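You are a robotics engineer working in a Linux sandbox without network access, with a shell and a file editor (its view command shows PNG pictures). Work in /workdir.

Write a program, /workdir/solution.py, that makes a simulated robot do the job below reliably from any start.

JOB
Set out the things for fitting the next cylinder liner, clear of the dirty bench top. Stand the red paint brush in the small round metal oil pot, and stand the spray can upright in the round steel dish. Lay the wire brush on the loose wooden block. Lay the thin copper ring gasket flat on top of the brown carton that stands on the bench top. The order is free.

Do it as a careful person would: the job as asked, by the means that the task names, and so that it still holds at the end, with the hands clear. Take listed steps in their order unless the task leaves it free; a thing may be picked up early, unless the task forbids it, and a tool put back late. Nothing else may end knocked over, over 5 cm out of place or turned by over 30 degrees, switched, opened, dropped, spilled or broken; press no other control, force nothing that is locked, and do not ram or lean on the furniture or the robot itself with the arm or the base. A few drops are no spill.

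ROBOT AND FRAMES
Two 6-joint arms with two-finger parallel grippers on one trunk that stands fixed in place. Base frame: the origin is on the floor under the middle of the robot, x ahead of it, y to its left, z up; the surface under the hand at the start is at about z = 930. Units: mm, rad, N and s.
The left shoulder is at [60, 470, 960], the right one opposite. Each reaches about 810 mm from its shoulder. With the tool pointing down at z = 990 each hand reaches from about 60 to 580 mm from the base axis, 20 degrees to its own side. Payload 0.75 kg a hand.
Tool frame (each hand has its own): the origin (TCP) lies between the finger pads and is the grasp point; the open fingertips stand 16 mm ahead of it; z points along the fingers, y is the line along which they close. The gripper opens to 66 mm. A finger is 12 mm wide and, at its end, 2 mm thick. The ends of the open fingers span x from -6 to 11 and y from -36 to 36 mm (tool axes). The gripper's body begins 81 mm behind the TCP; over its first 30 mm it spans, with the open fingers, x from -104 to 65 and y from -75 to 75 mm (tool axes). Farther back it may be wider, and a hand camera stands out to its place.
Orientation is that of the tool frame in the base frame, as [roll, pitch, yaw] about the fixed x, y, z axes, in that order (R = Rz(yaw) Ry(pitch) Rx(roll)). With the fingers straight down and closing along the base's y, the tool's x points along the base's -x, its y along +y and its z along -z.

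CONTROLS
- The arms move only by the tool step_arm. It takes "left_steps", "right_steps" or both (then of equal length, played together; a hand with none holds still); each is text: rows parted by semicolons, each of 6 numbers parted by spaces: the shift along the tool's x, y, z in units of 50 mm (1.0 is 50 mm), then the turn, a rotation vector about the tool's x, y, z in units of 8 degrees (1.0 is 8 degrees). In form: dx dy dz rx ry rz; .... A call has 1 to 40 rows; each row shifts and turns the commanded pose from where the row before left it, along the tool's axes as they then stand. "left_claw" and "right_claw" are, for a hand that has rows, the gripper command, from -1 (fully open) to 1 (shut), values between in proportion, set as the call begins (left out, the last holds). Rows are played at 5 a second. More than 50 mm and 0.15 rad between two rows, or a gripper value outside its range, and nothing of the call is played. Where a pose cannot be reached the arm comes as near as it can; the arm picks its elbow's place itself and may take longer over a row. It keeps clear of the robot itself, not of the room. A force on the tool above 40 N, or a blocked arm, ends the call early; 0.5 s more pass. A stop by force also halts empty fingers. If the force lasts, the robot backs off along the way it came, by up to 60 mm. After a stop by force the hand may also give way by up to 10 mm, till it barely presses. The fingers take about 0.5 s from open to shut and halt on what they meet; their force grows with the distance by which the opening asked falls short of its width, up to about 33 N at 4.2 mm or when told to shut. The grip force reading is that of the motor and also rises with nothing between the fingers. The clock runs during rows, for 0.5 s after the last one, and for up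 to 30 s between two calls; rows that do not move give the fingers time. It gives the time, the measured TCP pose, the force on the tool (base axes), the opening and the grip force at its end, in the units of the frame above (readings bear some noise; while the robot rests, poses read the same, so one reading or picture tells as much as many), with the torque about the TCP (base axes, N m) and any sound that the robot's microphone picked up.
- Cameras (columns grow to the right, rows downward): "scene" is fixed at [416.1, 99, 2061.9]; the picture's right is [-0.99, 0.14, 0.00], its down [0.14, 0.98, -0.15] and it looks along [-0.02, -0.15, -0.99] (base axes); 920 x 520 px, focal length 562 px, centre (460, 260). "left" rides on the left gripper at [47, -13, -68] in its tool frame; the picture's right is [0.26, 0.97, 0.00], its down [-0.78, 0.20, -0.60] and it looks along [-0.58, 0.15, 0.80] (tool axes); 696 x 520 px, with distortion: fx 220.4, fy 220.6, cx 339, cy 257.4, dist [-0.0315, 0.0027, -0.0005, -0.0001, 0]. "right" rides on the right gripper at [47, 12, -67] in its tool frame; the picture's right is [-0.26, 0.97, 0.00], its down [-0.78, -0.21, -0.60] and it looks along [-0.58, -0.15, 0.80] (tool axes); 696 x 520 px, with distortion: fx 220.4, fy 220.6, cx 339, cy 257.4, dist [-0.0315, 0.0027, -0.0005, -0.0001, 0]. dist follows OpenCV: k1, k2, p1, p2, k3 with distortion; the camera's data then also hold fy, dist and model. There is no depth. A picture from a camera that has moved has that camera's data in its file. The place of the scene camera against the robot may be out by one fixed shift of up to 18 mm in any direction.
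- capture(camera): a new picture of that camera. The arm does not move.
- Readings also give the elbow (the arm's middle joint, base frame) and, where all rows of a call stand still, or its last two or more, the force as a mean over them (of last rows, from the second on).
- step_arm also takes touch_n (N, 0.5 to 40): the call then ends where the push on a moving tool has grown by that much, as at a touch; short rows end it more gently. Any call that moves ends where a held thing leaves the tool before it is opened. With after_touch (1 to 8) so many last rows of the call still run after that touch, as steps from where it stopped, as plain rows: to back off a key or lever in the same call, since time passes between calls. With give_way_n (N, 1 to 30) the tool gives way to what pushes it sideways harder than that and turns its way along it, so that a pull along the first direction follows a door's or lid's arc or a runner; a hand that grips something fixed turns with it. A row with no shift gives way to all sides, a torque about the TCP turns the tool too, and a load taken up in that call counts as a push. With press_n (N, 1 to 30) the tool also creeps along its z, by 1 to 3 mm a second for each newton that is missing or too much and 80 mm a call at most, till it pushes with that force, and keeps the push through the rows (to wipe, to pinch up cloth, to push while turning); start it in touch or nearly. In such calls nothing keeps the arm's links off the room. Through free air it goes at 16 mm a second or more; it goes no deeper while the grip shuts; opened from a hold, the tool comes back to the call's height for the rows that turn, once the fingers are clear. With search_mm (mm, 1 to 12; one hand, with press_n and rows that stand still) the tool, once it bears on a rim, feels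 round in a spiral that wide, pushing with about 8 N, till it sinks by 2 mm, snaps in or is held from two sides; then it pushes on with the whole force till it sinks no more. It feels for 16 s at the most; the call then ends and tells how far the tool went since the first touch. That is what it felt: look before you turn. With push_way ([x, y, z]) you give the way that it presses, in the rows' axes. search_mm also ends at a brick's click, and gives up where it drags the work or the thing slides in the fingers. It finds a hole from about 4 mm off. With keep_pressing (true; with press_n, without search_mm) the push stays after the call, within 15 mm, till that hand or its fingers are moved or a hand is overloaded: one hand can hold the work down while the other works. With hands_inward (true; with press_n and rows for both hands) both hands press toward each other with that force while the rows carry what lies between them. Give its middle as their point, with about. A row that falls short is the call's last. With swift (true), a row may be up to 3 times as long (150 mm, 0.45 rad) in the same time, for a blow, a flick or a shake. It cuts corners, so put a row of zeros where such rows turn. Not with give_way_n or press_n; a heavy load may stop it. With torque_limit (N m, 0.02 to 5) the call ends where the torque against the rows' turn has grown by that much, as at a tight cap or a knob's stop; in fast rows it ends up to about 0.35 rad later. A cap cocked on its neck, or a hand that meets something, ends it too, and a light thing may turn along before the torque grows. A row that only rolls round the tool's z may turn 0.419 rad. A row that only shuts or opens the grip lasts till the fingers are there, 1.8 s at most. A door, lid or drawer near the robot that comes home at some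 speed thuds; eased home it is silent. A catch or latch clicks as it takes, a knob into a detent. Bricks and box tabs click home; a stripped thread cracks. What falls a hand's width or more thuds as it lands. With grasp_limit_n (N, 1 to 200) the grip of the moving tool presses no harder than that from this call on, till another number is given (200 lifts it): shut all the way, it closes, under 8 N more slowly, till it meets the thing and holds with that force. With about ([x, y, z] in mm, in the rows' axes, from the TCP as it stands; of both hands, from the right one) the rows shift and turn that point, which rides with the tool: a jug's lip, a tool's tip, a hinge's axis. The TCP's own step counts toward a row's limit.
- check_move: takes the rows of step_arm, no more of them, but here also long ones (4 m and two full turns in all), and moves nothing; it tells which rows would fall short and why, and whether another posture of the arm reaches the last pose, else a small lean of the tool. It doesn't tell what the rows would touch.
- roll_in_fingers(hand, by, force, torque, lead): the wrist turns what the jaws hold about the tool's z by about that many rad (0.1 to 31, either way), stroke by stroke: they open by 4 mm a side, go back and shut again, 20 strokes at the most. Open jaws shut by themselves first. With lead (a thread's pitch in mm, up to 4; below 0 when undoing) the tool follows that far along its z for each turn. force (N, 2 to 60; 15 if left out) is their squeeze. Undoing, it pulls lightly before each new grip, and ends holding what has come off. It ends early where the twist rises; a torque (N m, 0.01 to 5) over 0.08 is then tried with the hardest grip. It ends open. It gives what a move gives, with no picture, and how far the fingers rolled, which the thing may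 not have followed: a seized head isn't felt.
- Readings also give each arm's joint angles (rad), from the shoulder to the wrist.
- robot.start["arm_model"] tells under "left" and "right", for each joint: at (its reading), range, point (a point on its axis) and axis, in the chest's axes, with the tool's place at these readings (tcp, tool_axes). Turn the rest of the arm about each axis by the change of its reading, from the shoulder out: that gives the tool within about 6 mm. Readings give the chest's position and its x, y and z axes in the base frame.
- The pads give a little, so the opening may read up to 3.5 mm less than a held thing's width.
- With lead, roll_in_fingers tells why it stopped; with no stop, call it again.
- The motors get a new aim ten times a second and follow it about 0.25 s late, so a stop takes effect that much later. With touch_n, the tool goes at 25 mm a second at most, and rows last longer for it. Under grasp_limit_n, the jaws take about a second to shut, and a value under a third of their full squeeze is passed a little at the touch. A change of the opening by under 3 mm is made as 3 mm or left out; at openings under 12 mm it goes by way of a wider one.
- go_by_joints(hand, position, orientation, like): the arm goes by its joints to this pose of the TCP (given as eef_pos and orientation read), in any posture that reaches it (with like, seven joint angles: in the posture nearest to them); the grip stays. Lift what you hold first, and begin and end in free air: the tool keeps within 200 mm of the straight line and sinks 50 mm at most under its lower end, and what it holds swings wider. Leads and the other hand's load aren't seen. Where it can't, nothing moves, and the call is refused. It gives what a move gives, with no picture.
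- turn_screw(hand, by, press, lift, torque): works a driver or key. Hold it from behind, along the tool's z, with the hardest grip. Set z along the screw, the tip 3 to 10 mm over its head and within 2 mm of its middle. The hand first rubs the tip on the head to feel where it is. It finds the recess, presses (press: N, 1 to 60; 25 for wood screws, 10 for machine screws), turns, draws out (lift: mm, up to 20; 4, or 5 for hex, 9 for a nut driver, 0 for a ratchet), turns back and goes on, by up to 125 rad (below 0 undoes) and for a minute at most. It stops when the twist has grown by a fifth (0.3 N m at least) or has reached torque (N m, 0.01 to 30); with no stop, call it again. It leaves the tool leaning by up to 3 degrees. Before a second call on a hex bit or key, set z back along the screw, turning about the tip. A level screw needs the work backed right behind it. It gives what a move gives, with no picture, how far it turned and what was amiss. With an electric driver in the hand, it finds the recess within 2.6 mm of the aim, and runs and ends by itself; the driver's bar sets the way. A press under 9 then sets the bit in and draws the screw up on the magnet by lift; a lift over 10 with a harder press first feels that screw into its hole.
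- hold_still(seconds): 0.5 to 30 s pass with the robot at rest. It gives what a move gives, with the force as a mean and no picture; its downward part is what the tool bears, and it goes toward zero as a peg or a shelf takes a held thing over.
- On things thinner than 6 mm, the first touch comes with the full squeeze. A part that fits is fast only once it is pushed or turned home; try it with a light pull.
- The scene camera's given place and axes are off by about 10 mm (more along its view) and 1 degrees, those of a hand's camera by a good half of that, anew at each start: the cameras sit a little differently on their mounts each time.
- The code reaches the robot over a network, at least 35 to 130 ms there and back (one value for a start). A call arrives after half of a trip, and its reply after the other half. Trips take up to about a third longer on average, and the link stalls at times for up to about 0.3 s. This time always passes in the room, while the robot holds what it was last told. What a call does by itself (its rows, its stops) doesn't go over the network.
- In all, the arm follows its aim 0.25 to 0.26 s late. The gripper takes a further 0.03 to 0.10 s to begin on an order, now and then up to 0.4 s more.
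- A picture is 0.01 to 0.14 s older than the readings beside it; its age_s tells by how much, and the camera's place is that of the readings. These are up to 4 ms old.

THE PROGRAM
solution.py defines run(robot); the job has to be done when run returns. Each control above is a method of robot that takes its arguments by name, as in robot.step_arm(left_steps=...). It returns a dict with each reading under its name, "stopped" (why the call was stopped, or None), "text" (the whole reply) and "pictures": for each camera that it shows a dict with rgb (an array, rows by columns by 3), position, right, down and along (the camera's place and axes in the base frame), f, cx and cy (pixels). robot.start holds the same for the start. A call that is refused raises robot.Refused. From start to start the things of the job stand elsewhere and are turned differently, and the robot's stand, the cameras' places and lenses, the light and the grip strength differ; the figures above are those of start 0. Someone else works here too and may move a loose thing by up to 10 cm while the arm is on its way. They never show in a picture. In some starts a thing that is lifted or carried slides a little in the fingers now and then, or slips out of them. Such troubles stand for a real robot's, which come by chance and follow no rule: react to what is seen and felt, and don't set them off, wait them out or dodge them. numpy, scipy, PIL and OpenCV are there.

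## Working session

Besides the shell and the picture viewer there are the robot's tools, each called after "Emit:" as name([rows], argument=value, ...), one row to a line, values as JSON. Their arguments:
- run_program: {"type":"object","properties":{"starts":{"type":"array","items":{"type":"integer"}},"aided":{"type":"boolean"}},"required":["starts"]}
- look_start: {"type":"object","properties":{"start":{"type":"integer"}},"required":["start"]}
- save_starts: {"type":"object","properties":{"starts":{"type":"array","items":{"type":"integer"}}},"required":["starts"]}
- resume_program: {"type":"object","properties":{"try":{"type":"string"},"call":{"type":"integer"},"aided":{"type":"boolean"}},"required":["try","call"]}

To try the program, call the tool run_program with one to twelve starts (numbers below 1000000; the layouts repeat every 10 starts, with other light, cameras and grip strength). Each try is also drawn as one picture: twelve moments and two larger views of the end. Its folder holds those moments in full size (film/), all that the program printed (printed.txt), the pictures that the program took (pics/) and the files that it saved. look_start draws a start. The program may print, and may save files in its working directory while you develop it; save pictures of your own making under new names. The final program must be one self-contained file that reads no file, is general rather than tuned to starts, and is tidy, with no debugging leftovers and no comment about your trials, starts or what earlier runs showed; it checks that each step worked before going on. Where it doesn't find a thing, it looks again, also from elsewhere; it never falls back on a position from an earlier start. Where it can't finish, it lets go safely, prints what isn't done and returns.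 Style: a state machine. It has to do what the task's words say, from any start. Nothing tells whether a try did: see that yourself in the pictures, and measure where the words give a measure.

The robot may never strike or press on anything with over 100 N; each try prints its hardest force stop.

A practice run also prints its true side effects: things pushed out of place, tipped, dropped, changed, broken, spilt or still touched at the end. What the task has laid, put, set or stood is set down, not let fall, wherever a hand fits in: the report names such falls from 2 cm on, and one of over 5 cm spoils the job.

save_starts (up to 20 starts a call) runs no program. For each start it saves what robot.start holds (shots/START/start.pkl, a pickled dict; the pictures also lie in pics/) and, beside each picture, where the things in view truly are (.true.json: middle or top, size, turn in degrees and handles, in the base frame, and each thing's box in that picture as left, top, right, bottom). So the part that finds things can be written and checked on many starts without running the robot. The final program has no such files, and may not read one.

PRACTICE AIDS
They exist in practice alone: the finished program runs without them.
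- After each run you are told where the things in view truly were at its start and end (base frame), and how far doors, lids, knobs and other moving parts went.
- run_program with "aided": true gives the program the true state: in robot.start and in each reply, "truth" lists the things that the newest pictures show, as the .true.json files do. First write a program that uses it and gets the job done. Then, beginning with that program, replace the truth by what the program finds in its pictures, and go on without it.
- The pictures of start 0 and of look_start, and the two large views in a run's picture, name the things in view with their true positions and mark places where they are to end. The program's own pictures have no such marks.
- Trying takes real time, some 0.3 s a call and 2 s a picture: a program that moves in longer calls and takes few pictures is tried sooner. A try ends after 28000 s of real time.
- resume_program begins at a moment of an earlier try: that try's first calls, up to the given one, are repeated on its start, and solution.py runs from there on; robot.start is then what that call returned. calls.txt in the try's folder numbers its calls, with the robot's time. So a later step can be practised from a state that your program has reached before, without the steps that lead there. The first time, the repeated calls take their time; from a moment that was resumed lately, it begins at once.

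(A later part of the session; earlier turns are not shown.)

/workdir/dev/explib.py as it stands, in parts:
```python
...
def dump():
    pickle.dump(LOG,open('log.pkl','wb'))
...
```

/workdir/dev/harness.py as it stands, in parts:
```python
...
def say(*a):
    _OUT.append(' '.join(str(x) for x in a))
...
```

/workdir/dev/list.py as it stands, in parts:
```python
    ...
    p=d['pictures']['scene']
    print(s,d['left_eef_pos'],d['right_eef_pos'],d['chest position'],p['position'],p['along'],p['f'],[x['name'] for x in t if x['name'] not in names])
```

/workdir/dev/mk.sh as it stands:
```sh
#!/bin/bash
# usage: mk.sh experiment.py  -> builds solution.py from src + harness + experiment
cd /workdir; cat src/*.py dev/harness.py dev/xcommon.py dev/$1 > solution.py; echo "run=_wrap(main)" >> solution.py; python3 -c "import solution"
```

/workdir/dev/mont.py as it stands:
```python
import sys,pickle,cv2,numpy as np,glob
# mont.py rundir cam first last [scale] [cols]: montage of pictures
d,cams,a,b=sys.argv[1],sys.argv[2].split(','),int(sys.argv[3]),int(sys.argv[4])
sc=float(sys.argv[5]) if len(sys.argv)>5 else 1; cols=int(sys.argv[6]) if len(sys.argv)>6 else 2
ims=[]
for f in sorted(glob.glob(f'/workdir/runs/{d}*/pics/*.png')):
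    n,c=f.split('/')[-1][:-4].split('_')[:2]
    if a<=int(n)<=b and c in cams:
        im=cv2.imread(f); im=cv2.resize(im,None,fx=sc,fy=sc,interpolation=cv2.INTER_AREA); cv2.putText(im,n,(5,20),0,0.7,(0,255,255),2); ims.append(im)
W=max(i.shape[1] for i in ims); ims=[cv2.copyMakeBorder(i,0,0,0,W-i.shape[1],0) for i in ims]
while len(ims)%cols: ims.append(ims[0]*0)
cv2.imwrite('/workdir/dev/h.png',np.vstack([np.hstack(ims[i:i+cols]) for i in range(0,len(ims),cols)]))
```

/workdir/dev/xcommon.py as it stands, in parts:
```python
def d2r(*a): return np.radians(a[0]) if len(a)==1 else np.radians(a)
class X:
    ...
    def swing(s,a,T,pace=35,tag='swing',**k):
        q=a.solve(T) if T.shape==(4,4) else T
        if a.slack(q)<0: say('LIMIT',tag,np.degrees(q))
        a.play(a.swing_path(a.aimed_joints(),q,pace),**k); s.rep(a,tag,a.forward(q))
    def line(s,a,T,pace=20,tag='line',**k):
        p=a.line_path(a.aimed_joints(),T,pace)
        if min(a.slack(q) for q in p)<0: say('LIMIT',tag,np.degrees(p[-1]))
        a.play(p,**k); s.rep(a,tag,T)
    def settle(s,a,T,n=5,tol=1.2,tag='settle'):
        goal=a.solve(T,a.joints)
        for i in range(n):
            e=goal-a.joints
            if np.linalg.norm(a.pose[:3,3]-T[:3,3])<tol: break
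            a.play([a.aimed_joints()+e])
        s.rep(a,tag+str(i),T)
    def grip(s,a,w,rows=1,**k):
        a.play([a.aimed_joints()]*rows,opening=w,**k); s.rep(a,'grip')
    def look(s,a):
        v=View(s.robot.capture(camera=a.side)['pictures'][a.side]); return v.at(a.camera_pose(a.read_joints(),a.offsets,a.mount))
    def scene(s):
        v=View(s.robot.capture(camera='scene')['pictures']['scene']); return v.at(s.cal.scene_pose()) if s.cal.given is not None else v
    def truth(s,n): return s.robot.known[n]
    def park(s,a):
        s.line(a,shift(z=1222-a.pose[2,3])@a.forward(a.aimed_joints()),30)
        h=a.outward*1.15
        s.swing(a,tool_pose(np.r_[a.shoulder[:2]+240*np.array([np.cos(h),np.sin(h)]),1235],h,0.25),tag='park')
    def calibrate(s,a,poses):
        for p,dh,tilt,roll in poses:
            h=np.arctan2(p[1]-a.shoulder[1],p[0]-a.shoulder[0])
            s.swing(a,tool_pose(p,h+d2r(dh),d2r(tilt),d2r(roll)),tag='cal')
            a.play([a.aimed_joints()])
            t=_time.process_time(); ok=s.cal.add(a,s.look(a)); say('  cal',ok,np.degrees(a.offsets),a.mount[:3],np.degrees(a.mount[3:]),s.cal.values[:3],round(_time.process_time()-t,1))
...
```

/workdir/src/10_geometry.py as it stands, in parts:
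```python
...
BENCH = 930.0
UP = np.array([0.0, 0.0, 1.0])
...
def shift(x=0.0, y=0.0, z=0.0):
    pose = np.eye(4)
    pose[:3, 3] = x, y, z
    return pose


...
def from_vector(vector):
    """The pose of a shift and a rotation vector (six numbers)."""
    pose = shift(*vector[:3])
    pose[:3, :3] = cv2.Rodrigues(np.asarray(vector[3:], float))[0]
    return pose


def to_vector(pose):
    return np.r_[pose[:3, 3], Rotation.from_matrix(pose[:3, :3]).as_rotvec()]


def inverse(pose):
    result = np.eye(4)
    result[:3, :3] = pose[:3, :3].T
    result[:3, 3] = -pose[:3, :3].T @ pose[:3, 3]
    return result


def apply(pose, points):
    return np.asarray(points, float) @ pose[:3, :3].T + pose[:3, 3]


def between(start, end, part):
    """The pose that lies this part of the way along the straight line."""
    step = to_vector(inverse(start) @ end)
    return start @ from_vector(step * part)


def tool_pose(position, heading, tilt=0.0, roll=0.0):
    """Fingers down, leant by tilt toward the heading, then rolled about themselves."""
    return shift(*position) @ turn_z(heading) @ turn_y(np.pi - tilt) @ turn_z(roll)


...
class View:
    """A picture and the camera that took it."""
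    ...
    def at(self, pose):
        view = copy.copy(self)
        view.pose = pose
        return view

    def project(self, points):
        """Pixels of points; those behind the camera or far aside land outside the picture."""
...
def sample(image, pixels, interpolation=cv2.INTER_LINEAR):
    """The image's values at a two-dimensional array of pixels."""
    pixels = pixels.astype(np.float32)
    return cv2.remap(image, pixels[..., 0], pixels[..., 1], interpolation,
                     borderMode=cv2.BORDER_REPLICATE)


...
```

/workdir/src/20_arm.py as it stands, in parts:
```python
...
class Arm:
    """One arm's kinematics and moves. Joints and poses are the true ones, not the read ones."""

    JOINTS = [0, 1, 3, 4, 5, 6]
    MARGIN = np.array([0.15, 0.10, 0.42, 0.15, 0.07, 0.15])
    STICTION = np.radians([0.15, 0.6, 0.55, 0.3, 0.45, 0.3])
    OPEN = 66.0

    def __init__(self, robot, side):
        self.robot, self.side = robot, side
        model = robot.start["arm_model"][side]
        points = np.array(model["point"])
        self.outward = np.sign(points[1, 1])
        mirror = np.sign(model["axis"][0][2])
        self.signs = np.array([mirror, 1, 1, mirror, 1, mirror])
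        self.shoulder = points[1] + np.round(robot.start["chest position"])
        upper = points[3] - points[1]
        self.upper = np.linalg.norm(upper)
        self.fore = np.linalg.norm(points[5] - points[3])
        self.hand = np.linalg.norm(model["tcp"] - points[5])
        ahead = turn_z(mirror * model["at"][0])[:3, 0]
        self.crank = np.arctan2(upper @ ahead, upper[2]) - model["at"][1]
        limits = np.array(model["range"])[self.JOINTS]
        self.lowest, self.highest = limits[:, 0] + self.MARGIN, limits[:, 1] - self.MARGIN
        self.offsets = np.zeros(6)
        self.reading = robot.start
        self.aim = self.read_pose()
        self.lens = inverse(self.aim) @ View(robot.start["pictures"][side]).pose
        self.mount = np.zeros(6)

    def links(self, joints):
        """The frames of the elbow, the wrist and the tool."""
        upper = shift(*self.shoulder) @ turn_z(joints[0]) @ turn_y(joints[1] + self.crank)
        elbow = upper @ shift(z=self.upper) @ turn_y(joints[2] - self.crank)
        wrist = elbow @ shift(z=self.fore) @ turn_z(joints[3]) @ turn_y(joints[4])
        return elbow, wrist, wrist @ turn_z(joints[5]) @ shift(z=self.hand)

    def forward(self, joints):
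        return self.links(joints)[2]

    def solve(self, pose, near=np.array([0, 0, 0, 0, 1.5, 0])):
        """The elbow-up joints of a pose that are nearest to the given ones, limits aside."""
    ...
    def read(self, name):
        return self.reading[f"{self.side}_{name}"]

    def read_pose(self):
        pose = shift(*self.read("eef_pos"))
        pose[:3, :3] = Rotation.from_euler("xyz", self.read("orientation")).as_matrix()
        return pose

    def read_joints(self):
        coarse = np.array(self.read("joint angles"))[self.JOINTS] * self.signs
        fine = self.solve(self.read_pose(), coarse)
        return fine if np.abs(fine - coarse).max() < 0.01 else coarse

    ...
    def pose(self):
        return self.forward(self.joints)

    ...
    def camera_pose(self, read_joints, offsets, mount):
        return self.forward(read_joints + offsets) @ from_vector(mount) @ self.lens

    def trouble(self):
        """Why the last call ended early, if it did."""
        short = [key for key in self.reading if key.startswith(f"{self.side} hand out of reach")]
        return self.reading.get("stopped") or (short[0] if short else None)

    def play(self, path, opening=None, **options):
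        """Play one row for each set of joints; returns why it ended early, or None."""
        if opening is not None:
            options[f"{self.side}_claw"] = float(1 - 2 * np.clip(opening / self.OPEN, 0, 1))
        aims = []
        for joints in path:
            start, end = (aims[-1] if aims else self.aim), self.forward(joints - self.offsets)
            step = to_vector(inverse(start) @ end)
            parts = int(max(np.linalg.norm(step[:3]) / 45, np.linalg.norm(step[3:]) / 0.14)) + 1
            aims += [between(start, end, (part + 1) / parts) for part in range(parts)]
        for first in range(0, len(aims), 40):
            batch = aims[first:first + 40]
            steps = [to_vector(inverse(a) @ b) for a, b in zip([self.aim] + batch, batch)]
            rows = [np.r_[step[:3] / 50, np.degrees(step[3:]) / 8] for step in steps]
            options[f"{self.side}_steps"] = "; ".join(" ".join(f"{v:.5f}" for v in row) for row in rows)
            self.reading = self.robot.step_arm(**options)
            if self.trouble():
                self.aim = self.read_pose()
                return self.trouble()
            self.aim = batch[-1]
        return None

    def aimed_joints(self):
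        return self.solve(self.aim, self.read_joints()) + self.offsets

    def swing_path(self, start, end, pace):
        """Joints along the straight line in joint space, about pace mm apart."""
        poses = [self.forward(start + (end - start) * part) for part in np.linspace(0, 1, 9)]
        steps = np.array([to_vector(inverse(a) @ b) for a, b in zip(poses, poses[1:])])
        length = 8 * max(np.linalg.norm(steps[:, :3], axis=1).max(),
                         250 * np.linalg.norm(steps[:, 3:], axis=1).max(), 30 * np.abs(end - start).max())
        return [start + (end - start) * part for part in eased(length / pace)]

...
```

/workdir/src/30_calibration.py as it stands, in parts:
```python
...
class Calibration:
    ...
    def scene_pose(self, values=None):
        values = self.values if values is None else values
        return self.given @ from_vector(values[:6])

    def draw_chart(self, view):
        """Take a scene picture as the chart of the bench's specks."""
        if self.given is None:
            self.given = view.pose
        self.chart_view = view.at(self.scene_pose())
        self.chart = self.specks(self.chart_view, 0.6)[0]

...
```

View /workdir/dev/h.png

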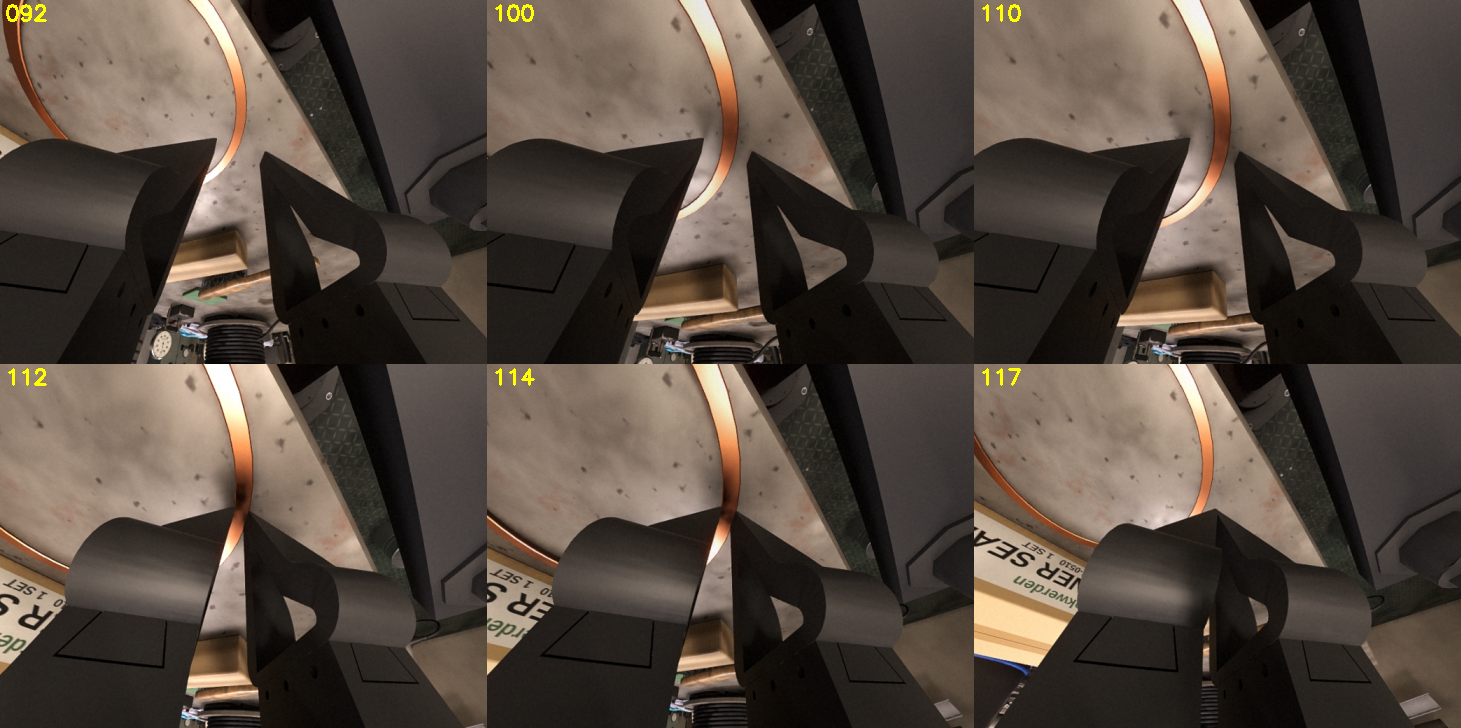

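```bash
cd /workdir/dev; cat > fr.py <<'E'
import sys,pickle,glob; sys.path.insert(0,'/workdir')
import numpy as np, importlib
src=''.join(open(f).read() for f in sorted(glob.glob('/workdir/src/*.py'))); exec(src)
np.set_printoptions(precision=2,suppress=True,linewidth=200)
class R: pass
def moves(d):
    L=pickle.load(open(d+'/log.pkl','rb')); r=R(); r.start=L[0][2]; arms={s:Arm(r,s) for s in('left','right')}; out=[]
    for i,(n,k,rep) in enumerate(L[1:]):
        if n!='step_arm': continue
        for s,a in arms.items():
            if s+'_steps' in k:
                q0=a.read_joints(); qs=[a.aimed_joints()]
                for row in k[s+'_steps'].split(';'):
                    v=np.array(row.split(),float); a.aim=a.aim@from_vector(np.r_[v[:3]*50,np.radians(v[3:]*8)]); qs.append(a.solve(a.aim,qs[-1]))
                a.reading=rep
                if a.trouble(): a.aim=a.read_pose(); out.append(None); continue
                q=a.read_joints(); el,w,t=a.links(q)
                out.append(dict(i=i+1,s=s,q=q,dq=qs[-1]-q,mv=q-q0,last=qs[-1]-qs[max(0,len(qs)-5)],rw=np.hypot(*(w[:2,3]-a.shoulder[:2])),re=np.hypot(*(w[:2,3]-el[:2,3])),n=len(qs)-1))
    return out
if __name__=='__main__':
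    M=[]
    for d in sys.argv[1:]:
        for m in moves(d):
            if m is None: continue
            M.append(m)
    for j in range(6):
        for sg in(1,-1):
            S=[m for m in M if sg*m['mv'][j]>0.04 and sg*m['last'][j]>0.005]
            print(j,sg,sorted([(int(m['rw']),round(float(np.degrees(m['dq'][j])),2)) for m in S]))
E
python3 fr.py ../runs/004_start0; python3 - <<'E'
import pickle
L=pickle.load(open('/workdir/runs/004_start0/log.pkl','rb'))
print(L[99][2]['stopped'])
E
```

```text
0 1 [(197, -0.82), (275, 0.49), (291, 0.47), (347, 0.23), (403, 0.27)]
0 -1 [(202, 0.67), (337, -0.18), (343, -0.01), (365, 0.09), (370, 0.02), (378, -0.12), (394, -0.04), (417, -0.06), (476, 0.12), (506, 0.19)]
1 1 [(240, 0.54), (337, 0.57), (370, 0.31), (378, 0.17), (394, 0.3), (417, 0.14), (463, -0.0), (476, -0.07), (506, 1.41)]
1 -1 [(197, -0.92), (202, -1.48), (275, -0.91), (291, -1.16), (304, -1.37), (343, -1.52), (403, -1.77)]
2 1 [(197, 0.24), (202, 0.04), (291, 0.39), (304, 0.31), (343, 0.33), (365, 0.36), (403, 0.53), (475, -0.37), (475, 0.47)]
2 -1 [(240, -0.91), (337, -0.93), (347, -0.61), (370, -0.9), (378, -0.75), (394, -0.54), (417, -0.6), (463, -0.45), (476, -0.73), (477, -1.67), (478, -0.8), (506, -3.14)]
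3 1 [(343, -0.1), (370, -0.36), (378, -0.13), (417, -0.28)]
3 -1 [(275, -0.68), (347, -0.76), (365, -0.3), (476, -0.77)]
4 1 [(240, 0.31), (337, 0.36), (417, 0.21), (476, -0.03), (477, 0.93), (478, 0.35), (506, 1.38)]
4 -1 [(197, -0.25), (202, -0.39), (291, -0.42), (343, -0.58), (365, -0.4), (370, -0.19), (378, -0.12), (403, -0.49), (475, -0.24), (475, 0.19)]
5 1 [(275, 0.48), (291, 0.32), (343, 0.7), (347, 0.51), (365, 0.42), (403, 0.2), (463, 0.36)]
5 -1 [(202, 0.6), (304, -0.34), (370, -0.04), (378, -0.6), (394, -0.17), (417, -0.42), (476, -0.16), (506, -0.52)]
stopped in row 6 (left hand): the held thing left the tool; the commanded pose is now the measured one
```

```bash
cd /workdir; python3 - <<'E'
s=open('src/20_arm.py').read()
s=s.replace('''    STICTION = np.radians([0.15, 0.6, 0.55, 0.3, 0.45, 0.3])
''','')
s=s.replace('''        self.mount = np.zeros(6)

''','''        self.mount = np.zeros(6)
        self.goal = self.joints
        self.trend, self.trim = np.zeros(6), np.zeros(6)

''')
a=s.index('    def play('); b=s.index('    def swing_path')
s=s[:a]+'''    def lead(self, joints):
        """How far the motors must be sent beyond these joints against friction and weight."""
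        reach = np.linalg.norm((self.links(joints)[1][:3, 3] - self.shoulder)[:2]) / 400
        sag = np.array([0, -0.7 * reach, -0.18, 0, 0, 0])
        friction = np.array([0.18, 0.5 + 0.4 * reach, 0.52, 0.28, 0.33, 0.35])
        return np.radians(sag + friction * self.trend) + self.trim

    def play(self, path, opening=None, **options):
        """Play one row for each set of joints; returns why it ended early, or None."""
        if opening is not None:
            options[f"{self.side}_claw"] = float(1 - 2 * np.clip(opening / self.OPEN, 0, 1))
        aims = []
        for joints in path:
            self.trend = np.clip(self.trend + (joints - self.goal) / 0.002, -1, 1)
            self.goal = joints
            start = aims[-1] if aims else self.aim
            end = self.forward(joints + self.lead(joints) - self.offsets)
            step = to_vector(inverse(start) @ end)
            parts = int(max(np.linalg.norm(step[:3]) / 45, np.linalg.norm(step[3:]) / 0.14)) + 1
            aims += [between(start, end, (part + 1) / parts) for part in range(parts)]
        for first in range(0, len(aims), 40):
            batch = aims[first:first + 40]
            steps = [to_vector(inverse(a) @ b) for a, b in zip([self.aim] + batch, batch)]
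            rows = [np.r_[step[:3] / 50, np.degrees(step[3:]) / 8] for step in steps]
            options[f"{self.side}_steps"] = "; ".join(" ".join(f"{v:.5f}" for v in row) for row in rows)
            self.reading = self.robot.step_arm(**options)
            if self.trouble():
                self.aim, self.goal = self.read_pose(), self.joints
                self.trend, self.trim = np.zeros(6), np.zeros(6)
                return self.trouble()
            self.aim = batch[-1]
        return None

    def miss(self):
        """How far the tool is from its goal, a degree counting as a millimetre and a half."""
        error = to_vector(inverse(self.pose) @ self.forward(self.goal))
        return max(np.linalg.norm(error[:3]), 1.5 * np.degrees(np.linalg.norm(error[3:])))

    def settle(self, tolerance=1.5, tries=6):
        """Nudge the joints that friction has left short of the goal."""
        for _ in range(tries):
            if self.miss() < tolerance:
                break
            error = self.goal - self.joints
            off = np.abs(error) > np.radians([0.07, 0.08, 0.08, 0.15, 0.15, 0.25])
            onward = error * self.trend > 0
            self.trim = np.clip(self.trim + error * off * onward, -0.02, 0.02)
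            self.trend = np.where(off & ~onward, np.sign(error), self.trend)
            if self.play([self.goal]):
                break

'''+s[b:]
open('src/20_arm.py','w').write(s)
s=open('dev/xcommon.py').read()
s=s.replace('a.aimed_joints()','a.goal').replace("a.play(a.swing_path","a.trim=a.trim*0; a.play(a.swing_path")
a=s.index('    def settle'); b=s.index('    def grip')
s=s[:a]+'''    def settle(s,a,tol=1.5):
        n=len(s.robot.log); a.settle(tol); s.rep(a,'settle%d'%(len(s.robot.log)-n),a.forward(a.goal))
'''+s[b:]
s=s.replace("1222-a.pose[2,3]","1200-a.pose[2,3]")
open('dev/xcommon.py','w').write(s)
E
cd dev; cat > e4.py <<'E'
def main(robot):
    x=X(robot); a=x.L
    x.park(x.L); x.park(x.R); x.cal.draw_chart(x.scene())
    x.calibrate(a,X.LEFT)
    x.scene(); g=x.truth('copper gasket'); c=np.array(g['centre'][:2]); edge=270
    p=c+[-91,0]
    T=tool_pose((*p,BENCH+16),-np.pi/2)
    x.swing(a,shift(z=90)@T,opening=30)
    x.line(a,shift(z=12)@T,10); x.settle(a); x.look(a)
    x.line(a,shift(z=-2)@T,3)
    x.grip(a,0,2)
    x.line(a,shift(z=4)@T,3)
    dx=edge-38-(c[0]-96)
    x.line(a,shift(x=dx,z=4)@T,6); x.settle(a); x.look(a)
    x.line(a,shift(x=dx,z=1)@T,6)
    x.grip(a,30,2)
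    x.line(a,shift(x=dx,z=90)@T,12); x.look(a); x.scene(); g=x.truth('copper gasket'); say(g); c=np.array(g['centre'][:2])
    h=d2r(-20); u=np.array([np.cos(h),np.sin(h)])
    for roll in (90,-90):
        G=tool_pose((*(c-u*95),931),h,np.pi/2,d2r(roll)); say(roll,G[:3,1],np.degrees(a.solve(G)))
        if G[2,1]<0: K=G
    G=K; P=G@shift(z=-40)
    x.swing(a,shift(z=130)@P,opening=40)
    x.line(a,P,10); x.settle(a); x.look(a); x.scene()
    x.line(a,G,5); x.settle(a,1.0); x.look(a)
    x.grip(a,0,2); x.look(a);  x.scene(); say(x.truth('copper gasket'))
    x.line(a,shift(z=30)@G,5); x.look(a);  x.scene(); say(x.truth('copper gasket'))
    x.line(a,shift(z=110)@G,10); x.look(a);  x.scene(); say(x.truth('copper gasket'))
    a.play([a.goal]*25); x.scene(); say(x.truth('copper gasket'))
    b=np.array(x.truth('liner seals box')['centre'][:2])
    Q=tool_pose((b[0]-95-22,b[1],1001+12),0,d2r(86),np.arctan2(-G[2,1]*1,0)*0+(d2r(90) if tool_pose((0,0,0),0,np.pi/2,d2r(90))[2,1]<0 else d2r(-90)))
    x.line(a,shift(z=30)@Q,12); x.settle(a); x.look(a); x.scene(); say(x.truth('copper gasket'))
    x.line(a,Q,4); x.scene(); say(x.truth('copper gasket'))
    x.grip(a,15,2); x.grip(a,40,2); x.look(a); x.scene(); say(x.truth('copper gasket'))
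    x.line(a,Q@shift(z=-40),8); x.line(a,shift(z=130)@Q@shift(z=-40),15); x.scene(); say(x.truth('copper gasket'))
    x.swing(a,tool_pose((300,400,1200),0)); x.park(a)
    a=x.R
    x.swing(a,tool_pose((170,-330,1200),1.0))
    x.calibrate(a,X.RIGHT)
    x.scene(); c=np.array(x.truth('spray can')['centre'][:2])
    x.swing(a,tool_pose((330,-150,1200),0.8))
    x.swing(a,tool_pose((260,-430,1240),0.2,0.8))
    h=np.arctan2(c[1]+470,c[0]-60)
    G=tool_pose((*c,1120),h,d2r(60))
    for back in(110,60):
        x.line(a,G@shift(z=-back),12,opening=66); x.settle(a); x.look(a)
    x.line(a,tool_pose((*c,1120),h,d2r(30))@shift(z=-60),12); x.settle(a); x.look(a); x.scene()
    say(x.truth('spray can'),x.truth('spray button'))
    _pickle.dump(dict(scene=x.cal.scene_pose(),arms={a.side:(a.offsets,a.mount,a.lens) for a in(x.L,x.R)}),open('cal.pkl','wb'))
E
./mk.sh e4.py
```

```text
(no output)
```

Emit:
run_program(starts=[0], aided=true)

```text
start 0: the program ran to its end; ended at 187 s after 120 calls; force stops 0; side effects: none; picture: runs/005_start0/film.png
truly, at the start (base frame, mm): paint brush middle [347.0, -174.0, 937.0], turned 8.0 degrees; oil pot middle [565.0, -173.0, 960.0], turned 83.0 degrees; spray can middle [415.0, -399.0, 1029.0], turned 47.0 degrees; steel parts dish middle [559.0, -346.0, 951.0], turned -3.0 degrees; wire brush middle [490.0, 290.0, 950.0], turned 0.0 degrees; wooden block middle [545.0, 171.0, 950.0], turned 161.0 degrees; copper gasket middle [380.0, 0.0, 931.0], turned -90.0 degrees; liner seals box middle [590.0, 0.0, 965.0], turned -90.0 degrees; spray button middle [416.0, -399.0, 1138.0], slid to -0.0 (shut 0.0, open 4.0); spanner drawer middle [422.0, -335.0, 800.0], slid to 0.0 (shut 0.0, open 340.0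); head nut middle [550.0, -470.0, 940.0], turned -90.0 degrees
truly, at the end (base frame, mm): paint brush middle [347.0, -174.0, 937.0], turned 8.0 degrees; oil pot middle [565.0, -173.0, 960.0], turned 83.0 degrees; spray can middle [415.0, -399.0, 1029.0], turned 47.0 degrees; steel parts dish middle [559.0, -346.0, 951.0], turned -3.0 degrees; wire brush middle [490.0, 290.0, 950.0], turned 0.0 degrees; wooden block middle [545.0, 171.0, 950.0], turned 161.0 degrees; copper gasket middle [567.0, 2.0, 1001.0], turned -72.0 degrees; liner seals box middle [590.0, 0.0, 965.0], turned -90.0 degrees; spray button middle [416.0, -399.0, 1138.0], slid to -0.0 (shut 0.0, open 4.0); head nut middle [550.0, -470.0, 940.0], turned -90.0 degrees; head nut middle [556.0, -518.0, 940.0], turned -73.0 degrees; inlet valve middle [625.0, -480.0, 1024.0], turned -90.0 degrees; head nut middle [550.0, -566.0, 940.0], turned -56.0 degrees; exhaust valve middle [625.0, -570.0, 1024.0], turned -90.0 degrees; head nut middle [556.0, -614.0, 940.0], turned -39.0 degrees; spanner drawer middle [422.0, -335.0, 800.0], slid to 0.0 (shut 0.0, open 340.0)
truly, parts that move: spray button slides from 0 (shut) to 4 (open) mm: -0 at the start, -0 to -0 on the way, -0 at the end; spanner drawer slides from 0 (shut) to 340 (open) mm: 0 at the start, 0 to 0 on the way, 0 at the end; vice jaw slides from 0 (shut) to 80 (open) mm: 0 at the start, 0 to 0 on the way, 0 at the end; gauge plunger slides from 0 (shut) to 10 (open) mm: 2 at the start, 2 to 2 on the way, 2 at the end; vice screw bar turns from 0 (shut) to 200 (open) degrees: 0 at the start, 0 to 0 on the way, 0 at the end
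```

```bash
cd /workdir; cut -c1-170 runs/005_start0/notes.txt | grep -v " cal" | sed "s/'name': 'copper gasket', //; s/'size': \[192.0, 192.0, 2.0\], //"; python3 dev/mont.py 005 left 40 200 0.6 4; cp dev/h.png dev/h1.png;  python3 dev/mont.py 005 right 125 200 1 2
```

```text
1 line l t 0.8 [ 299.   469.9 1199.8] err [-1.6 -0.1 -0.2] [0. 0. 0.] F [-9.1, 0.5, -13.7] w 65.9 0.0 
2 park l t 3.8 [ 157.1  689.2 1236.2] err [-0.9  0.1  1.2] [ 0.  -1.  -0.4] F [2.6, 0.6, -4.8] w 65.9 0.0 
LIMIT line [ 49.73  12.07  45.98  -0.22 122.44  49.52]
3 line r t 4.5 [ 300.7 -186.8 1203.1] err [-1.4 -1.6  3.1] [ 0.4 -0.3 -0. ] F [-12.1, -13.9, -17.7] w 65.9 0.0 
4 park r t 10.1 [ 157.5 -693.  1230.5] err [-0.5 -3.9 -4.5] [ 1.3 -0.7  0.5] F [4.4, -5.9, 5.7] w 65.9 0.0 
25 swing l t 47.7 [ 291.1    0.6 1033.6] err [ 2.1  0.6 -2.4] [ 0.8 -0.5 -0.1] F [-13.1, 27.4, -12.6] w 30.0 0.1 
26 line l t 50.5 [289.6   0.9 953.2] err [ 0.6  0.9 -4.8] [ 0.9 -0.6 -0.6] F [0.5, -0.7, -3.7] w 30.0 0.0 
29 settle3 l t 52.8 [289.4  -0.1 956.7] err [ 0.4 -0.1 -1.3] [-0.1  0.  -0.1] F [5.6, -13.7, -2.1] w 30.0 0.1 
31 line l t 55.0 [290.4  -0.1 947.3] err [ 1.4 -0.1  3.3] [-0.2 -0.2 -0.1] F [1.9, -5.2, 7.5] w 29.7 0.0 
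32 grip l t 56.2 [289.7  -0.5 947.1]  F [3.2, -7.8, 6.5] w 8.6 33.5 
33 line l t 57.1 [289.3   0.5 952. ] err [0.3 0.5 2. ] [ 0.   0.  -0.2] F [-4.7, 9.4, -8.8] w 8.6 33.1 
34 line l t 60.1 [235.9  -0.4 951.8] err [-1.1 -0.4  1.8] [-0.6 -0.2  0.1] F [9.8, -24.0, 2.0] w 8.6 32.6 
39 settle5 l t 63.9 [236.    0.  949.2] err [-1.   0.  -0.8] [ 0.2  0.  -0.4] F [7.2, -20.1, 1.2] w 8.6 33.1 
41 line l t 64.8 [236.8  -0.7 947.2] err [-0.2 -0.7  0.2] [-0.1 -0.1 -0.2] F [6.0, -17.9, 6.8] w 8.6 33.5 
42 grip l t 65.9 [237.1  -0.5 946.9]  F [5.2, -14.4, 3.9] w 29.7 0.0 
43 line l t 68.7 [ 237.5    0.1 1037.2] err [0.5 0.1 1.2] [ 0.  -0.2 -0.2] F [-8.6, 23.3, -9.7] w 29.7 0.1 
{'centre': [322.0, -3.0, 931.0], 'yaw': -92.0, 'tilt': 0, 'foot_top_z': [930.0, 932.0]}
90 [-0.  0.  1.] [-92.31  32.   115.08 104.99  80.5  -58.33]
-90 [ 0.  0. -1.] [-92.31  32.   115.08 104.99  80.5  121.67]
46 swing l t 75.4 [ 195.7   42.2 1056.2] err [ 0.5 -1.  -4.8] [ 0.9 -0.4  0. ] F [-2.1, -15.0, -3.8] w 39.7 0.0 
47 line l t 79.2 [195.8  42.4 929.1] err [ 0.7 -0.8 -1.9] [ 0.2 -0.6 -0.2] F [0.0, 10.5, 6.1] w 39.7 0.0 
49 settle2 l t 80.7 [196.1  43.5 930.2] err [ 1.   0.3 -0.8] [-0.1  0.1  0.1] F [1.0, 3.0, -8.4] w 39.7 0.1 
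52 line l t 83.8 [233.6  28.9 931.9] err [ 0.9 -0.6  0.9] [-0.  -0.2  0.1] F [-0.7, 11.7, 5.3] w 39.7 0.1 
53 settle1 l t 84.7 [232.5  28.7 931.2] err [-0.3 -0.8  0.2] [ 0.3 -0.2 -0. ] F [0.9, -11.1, -8.9] w 39.7 0.1 
55 grip l t 85.9 [232.1  28.4 931.4]  F [-1.3, -12.1, -0.2] w 1.6 32.5 
{'centre': [322.0, -3.0, 932.0], 'yaw': -92.0, 'tilt': 1, 'foot_top_z': [929.0, 934.0]}
58 line l t 88.6 [232.4  30.6 956.3] err [-0.3  1.1 -4.7] [ 0.6  0.1 -0. ] F [-0.4, -10.7, -10.4] w 1.6 33.2 
{'centre': [323.0, -1.0, 953.0], 'yaw': -92.0, 'tilt': 2, 'foot_top_z': [948.0, 958.0]}
61 line l t 91.5 [ 231.8   28.9 1037.8] err [-0.9 -0.6 -3.2] [ 0.4  0.3 -0.2] F [-0.4, 1.8, -10.0] w 1.6 32.7 
{'centre': [322.0, -3.0, 1033.0], 'yaw': -92.0, 'tilt': 2, 'foot_top_z': [1028.0, 1039.0]}
{'centre': [321.0, -4.0, 1036.0], 'yaw': -92.0, 'tilt': 2, 'foot_top_z': [1031.0, 1041.0]}
66 line l t 102.7 [ 471.3   -1.5 1043.1] err [-1.7 -1.5  0.1] [-0.3  0.3 -0.3] F [-9.9, 18.9, -0.3] w 1.6 33.0 
67 settle1 l t 103.4 [ 473.5   -0.9 1042.8] err [ 0.5 -0.9 -0.2] [ 0.1  0.1 -0. ] F [-5.6, 11.3, -0.7] w 1.6 32.6 
{'centre': [566.0, 0.0, 1032.0], 'yaw': -72.0, 'tilt': 6, 'foot_top_z': [1019.0, 1045.0]}
70 line l t 106.3 [ 474.1    0.4 1013.7] err [1.1 0.4 0.7] [-0.5 -0.   0.1] F [2.3, -4.6, 4.7] w 1.6 33.0 
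{'centre': [567.0, 2.0, 1006.0], 'yaw': -71.0, 'tilt': 3, 'foot_top_z': [999.0, 1014.0]}
72 grip l t 107.5 [ 474.2    0.9 1010.5]  F [-1.0, -0.4, 3.8] w 14.6 0.0 
73 grip l t 108.7 [ 474.3    0.8 1010.8]  F [0.4, -0.7, 2.7] w 39.7 0.0 
{'centre': [567.0, 2.0, 1001.0], 'yaw': -72.0, 'tilt': 0, 'foot_top_z': [1000.0, 1002.0]}
76 line l t 111.2 [ 433.2   -0.3 1012.5] err [ 0.1 -0.3 -3.3] [-0.2 -0.2 -0.1] F [8.8, -19.9, -5.5] w 39.7 0.1 
LIMIT line [-69.71  30.25  65.38  87.83  69.44 175.48]
77 line l t 114.0 [ 430.7   -1.2 1130.4] err [ -2.3  -1.2 -15.4] [-0.3 -0.2 -0.3] F [1.2, -4.1, -5.4] w 39.7 0.0 left hand out of reach, approached as far as the arm can
{'centre': [567.0, 2.0, 1001.0], 'yaw': -72.0, 'tilt': 0, 'foot_top_z': [1000.0, 1002.0]}
79 swing l t 122.4 [ 298.6  410.5 1206.7] err [-1.4 10.5  6.7] [-2.7 -0.5 -0.3] F [11.1, -2.8, 10.2] w 39.7 0.1 
80 line l t 123.2 [ 299.3  410.3 1200.3] err [-0.7 10.3  7. ] [-2.9 -0.7 -0. ] F [11.3, -1.0, 12.7] w 39.7 0.0 
81 park l t 126.5 [ 159.2  700.9 1225. ] err [  1.2  11.9 -10. ] [-3.1 -1.6 -0.9] F [1.2, -0.1, -6.9] w 39.7 0.0 
82 swing r t 130.9 [ 167.2 -332.4 1201.9] err [-2.8 -2.4  1.9] [ 0.9 -0.3  0.4] F [7.3, 5.8, 9.0] w 65.9 0.0 
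LIMIT swing [ 49.84  32.37  11.23  -0.   136.4    4.01]
102 swing r t 166.3 [ 375.4  -66.2 1086.8] err [  45.9   84.5 -112.2] [ 0.7 -0.1  5.8] F [-2.6, -2.9, -1.3] w 65.9 0.0 right hand out of reach, approached as far as the a
103 swing r t 171.0 [ 255.  -438.1 1240.7] err [-5.  -8.1  0.7] [ 1.1 -1.1 -0.3] F [5.4, -2.4, 11.0] w 65.9 0.1 
104 line r t 173.7 [ 316.4 -422.3 1177.1] err [-5.2 -4.6  2.1] [ 1.2 -0.8 -0.5] F [-0.1, -2.6, 6.9] w 65.9 0.0 
110 settle6 r t 178.3 [ 318.5 -419.2 1178.8] err [-3.1 -1.5  3.8] [ 1.1 -0.5 -0.2] F [-1.2, 0.1, 5.2] w 65.9 0.2 
112 line r t 180.5 [ 363.9 -408.9 1151.8] err [-0.1  0.3  1.8] [ 1.1 -0.1  0.1] F [-0.9, -2.3, 6.6] w 65.9 0.1 
115 settle3 r t 183.0 [ 364.3 -408.9 1150.1] err [0.3 0.3 0.1] [ 0.8  0.  -0.1] F [0.0, -1.5, 7.3] w 65.9 0.0 
117 line r t 186.5 [ 385.5 -405.5 1173. ] err [-0.1 -0.6  1. ] [ 0.8 -0.2 -0.7] F [-9.7, -0.3, -10.7] w 65.9 0.1 
118 settle1 r t 187.2 [ 385.3 -406.1 1172.8] err [-0.3 -1.2  0.8] [ 0.3  0.2 -0.4] F [-10.1, -3.4, -11.5] w 65.9 0.0 
{'name': 'spray can', 'centre': [415.0, -399.0, 1029.0], 'size': [65.0, 65.0, 199.0], 'yaw': 47.0, 'tilt': 0, 'foot_top_z': [930.0, 1129.0]} {'name': 'spray button', 'cen
cpu 16.628777854000003
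```

View /workdir/dev/h1.png

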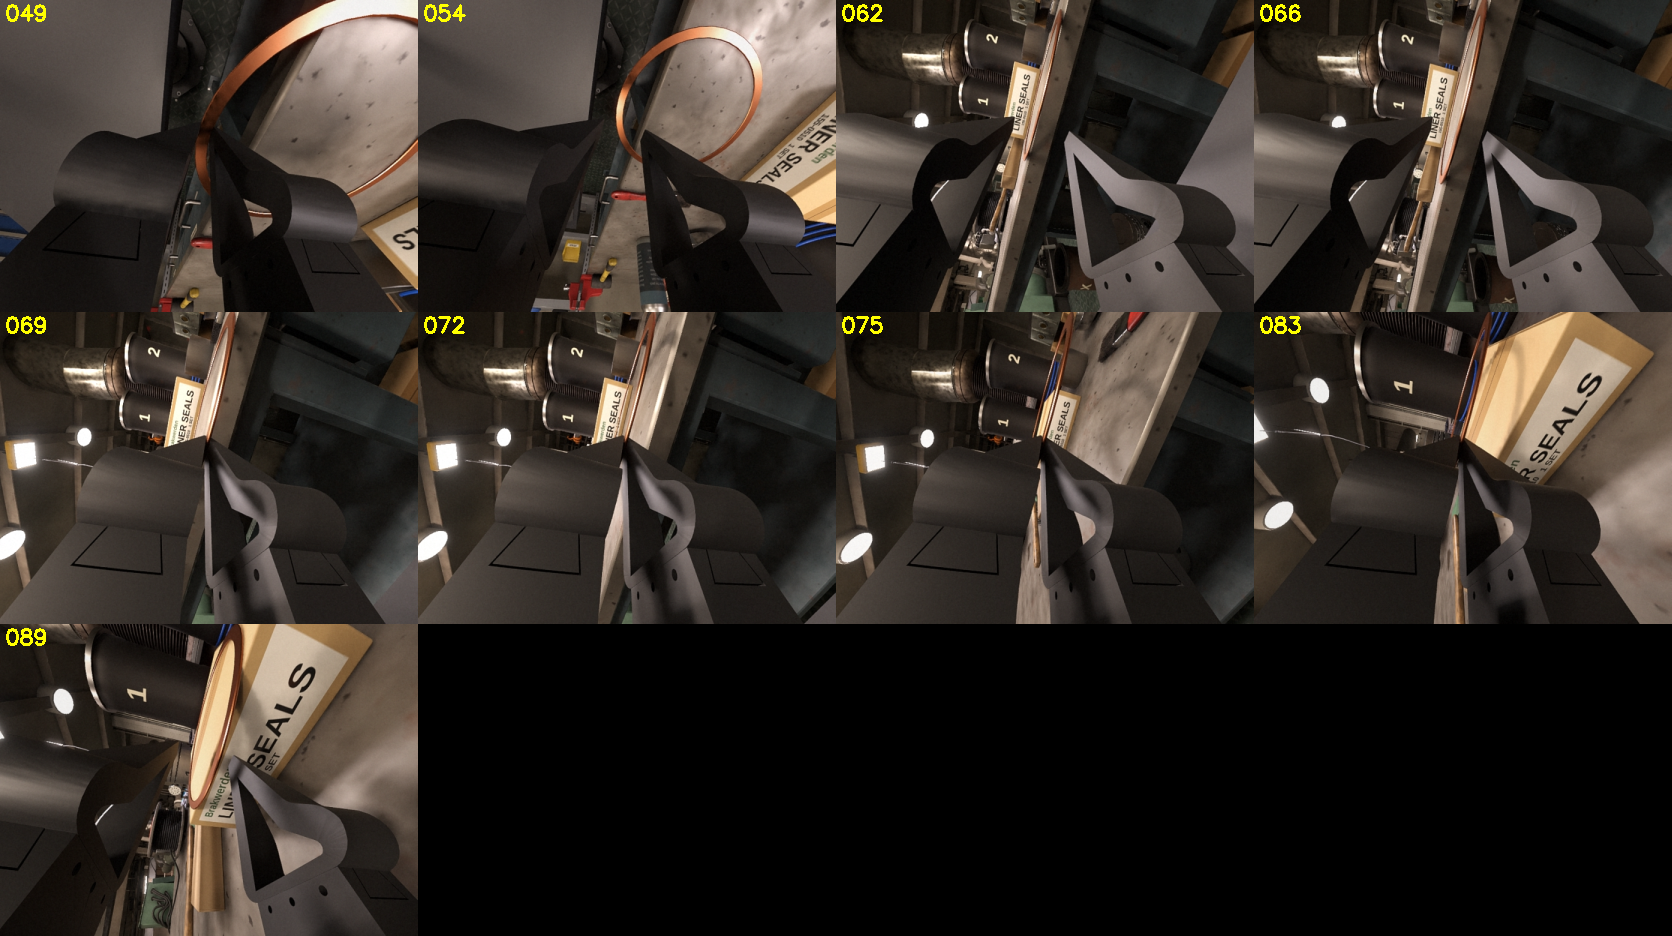

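View /workdir/dev/h.png

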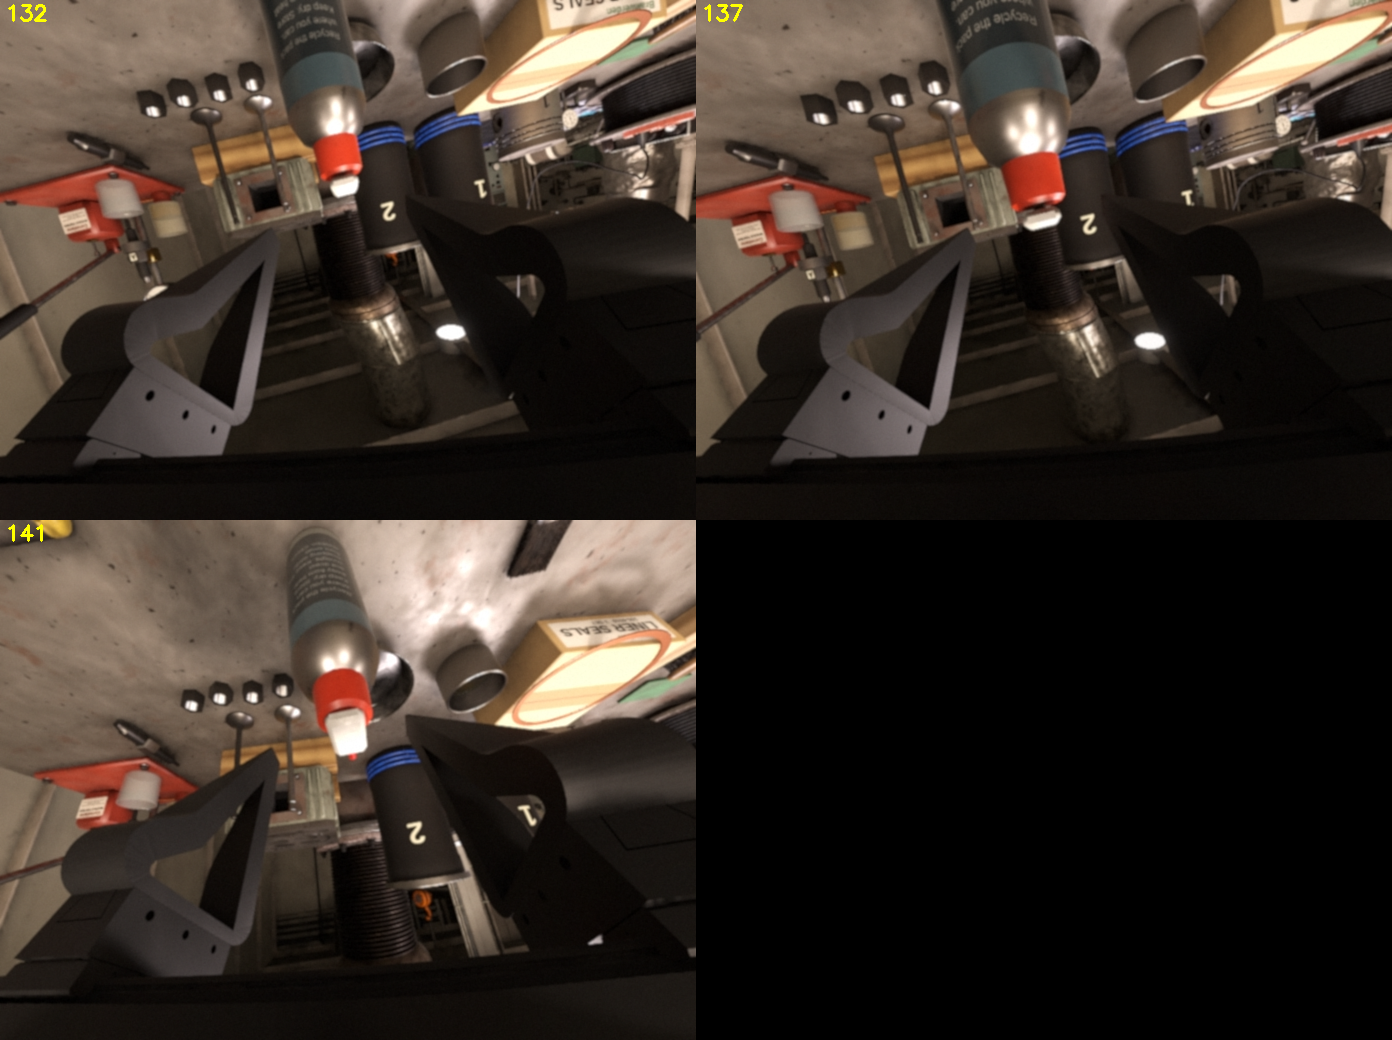

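```bash
cd /workdir/dev; cat > off.py <<'E'
import sys,pickle,glob,json,time
src=''.join(open(f).read() for f in sorted(glob.glob('/workdir/src/*.py'))); exec(src)
np.set_printoptions(precision=2,suppress=True,linewidth=200)
class Rb: pass
def load(d):
    """pictures of a run with calibrated poses: list of (call index, camera, view, tool poses, openings, truth)"""
    d=glob.glob('/workdir/runs/'+d+'*')[0]
    L=pickle.load(open(d+'/log.pkl','rb')); C=pickle.load(open(d+'/cal.pkl','rb'))
    r=Rb(); r.start=L[0][2]; arms={s:Arm(r,s) for s in('left','right')}; out=[]; known={}
    for s,a in arms.items(): a.offsets,a.mount,a.lens=C['arms'][s]
    for i,(n,k,rep) in enumerate(L):
        if 'left_eef_pos' in rep:
            for a in arms.values(): a.reading=rep
        for t in rep.get('truth',[]) or []: known[t['name']]=t
        for c,p in rep.get('pictures',{}).items():
            v=View(p); v=v.at(C['scene']) if c=='scene' else v.at(arms[c].camera_pose(arms[c].read_joints(),arms[c].offsets,arms[c].mount))
            out.append(dict(i=i,cam=c,view=v,tool={s:a.pose for s,a in arms.items()},q={s:a.joints for s,a in arms.items()},w={s:a.opening for s,a in arms.items()},truth=dict(known)))
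    return out,arms
def plane(view,o,u,v,ur,vr,k=4,grid=10):
    U,V=np.meshgrid(np.arange(ur[0],ur[1],1/k),np.arange(vr[1],vr[0],-1/k))
    im=sample(view.rgb,view.project(np.array(o)+U[...,None]*np.array(u)+V[...,None]*np.array(v)),cv2.INTER_CUBIC)
    im=(255*(im/255)**0.7).astype(np.uint8)
    for a in range(int(np.ceil(ur[0]/grid))*grid,ur[1],grid):
        for b in range(int(np.ceil(vr[0]/grid))*grid,vr[1],grid):
            cv2.circle(im,(int((a-ur[0])*k),int((vr[1]-b)*k)),1,(0,255,0) if a and b%50 else (0,255,255),-1)
        if a%(2*grid)==0: cv2.putText(im,str(a),(int((a-ur[0])*k)-8,10),0,0.35,(255,255,0),1)
    for b in range(int(np.ceil(vr[0]/grid))*grid,vr[1],grid):
        if b%(2*grid)==0: cv2.putText(im,str(b),(0,int((vr[1]-b)*k)+3),0,0.35,(255,255,0),1)
    return im
def show(rows,f='/workdir/dev/h.png'):
    def pad(i,h,w): return cv2.copyMakeBorder(i,0,h-i.shape[0],0,w-i.shape[1],0)
    R=[np.hstack([pad(i,max(j.shape[0] for j in r),i.shape[1]) for i in r]) for r in rows]
    cv2.imwrite(f,np.vstack([pad(r,r.shape[0],max(x.shape[1] for x in R)) for r in R])[:,:,::-1])
E
python3 - <<'E'
from off import *
P,arms=load('005')
print([(p['i'],p['cam'][0]) for p in P])
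g=lambda i:[p for p in P if p['i']==i][0]
def side(p,c,ur,vr,k=4):
    d=np.r_[c,0]-p['view'].position*[1,1,0]; d/=np.linalg.norm(d)
    return plane(p['view'],np.r_[c,0],np.cross(d,UP),UP,ur,vr,k)
r1=[side(g(116),(415.3,-399),(-50,50),(1040,1160)),side(g(111),(559,-346),(-90,90),(915,1000),3),side(g(111),(565,-173),(-60,60),(915,1010),3)]
# fingers: inner faces
r2=[]
for i in (111,):
    p=g(i); T=p['tool']['right']
    r2.append(plane(p['view'],apply(T,[0,-33,0]),T[:3,0],T[:3,2],(-40,45),(-80,25),5))
    r2.append(plane(p['view'],apply(T,[0,33,0]),T[:3,0],T[:3,2],(-40,45),(-80,25),5))
p=g(8); T=p['tool']['left']
r2.append(plane(p['view'],apply(T,[0,33,0]),T[:3,0],T[:3,2],(-40,45),(-80,25),5))
show([r1,r2])
E
```

```text
[(0, 's'), (0, 'r'), (0, 'l'), (5, 's'), (8, 'l'), (11, 'l'), (14, 'l'), (17, 'l'), (20, 'l'), (23, 'l'), (24, 's'), (30, 'l'), (40, 'l'), (44, 'l'), (45, 's'), (50, 'l'), (51, 's'), (54, 'l'), (56, 'l'), (57, 's'), (59, 'l'), (60, 's'), (62, 'l'), (63, 's'), (65, 's'), (68, 'l'), (69, 's'), (71, 's'), (74, 'l'), (75, 's'), (78, 's'), (85, 'r'), (88, 'r'), (91, 'r'), (94, 'r'), (97, 'r'), (100, 'r'), (101, 's'), (111, 'r'), (116, 'r'), (119, 'r'), (120, 's')]
```

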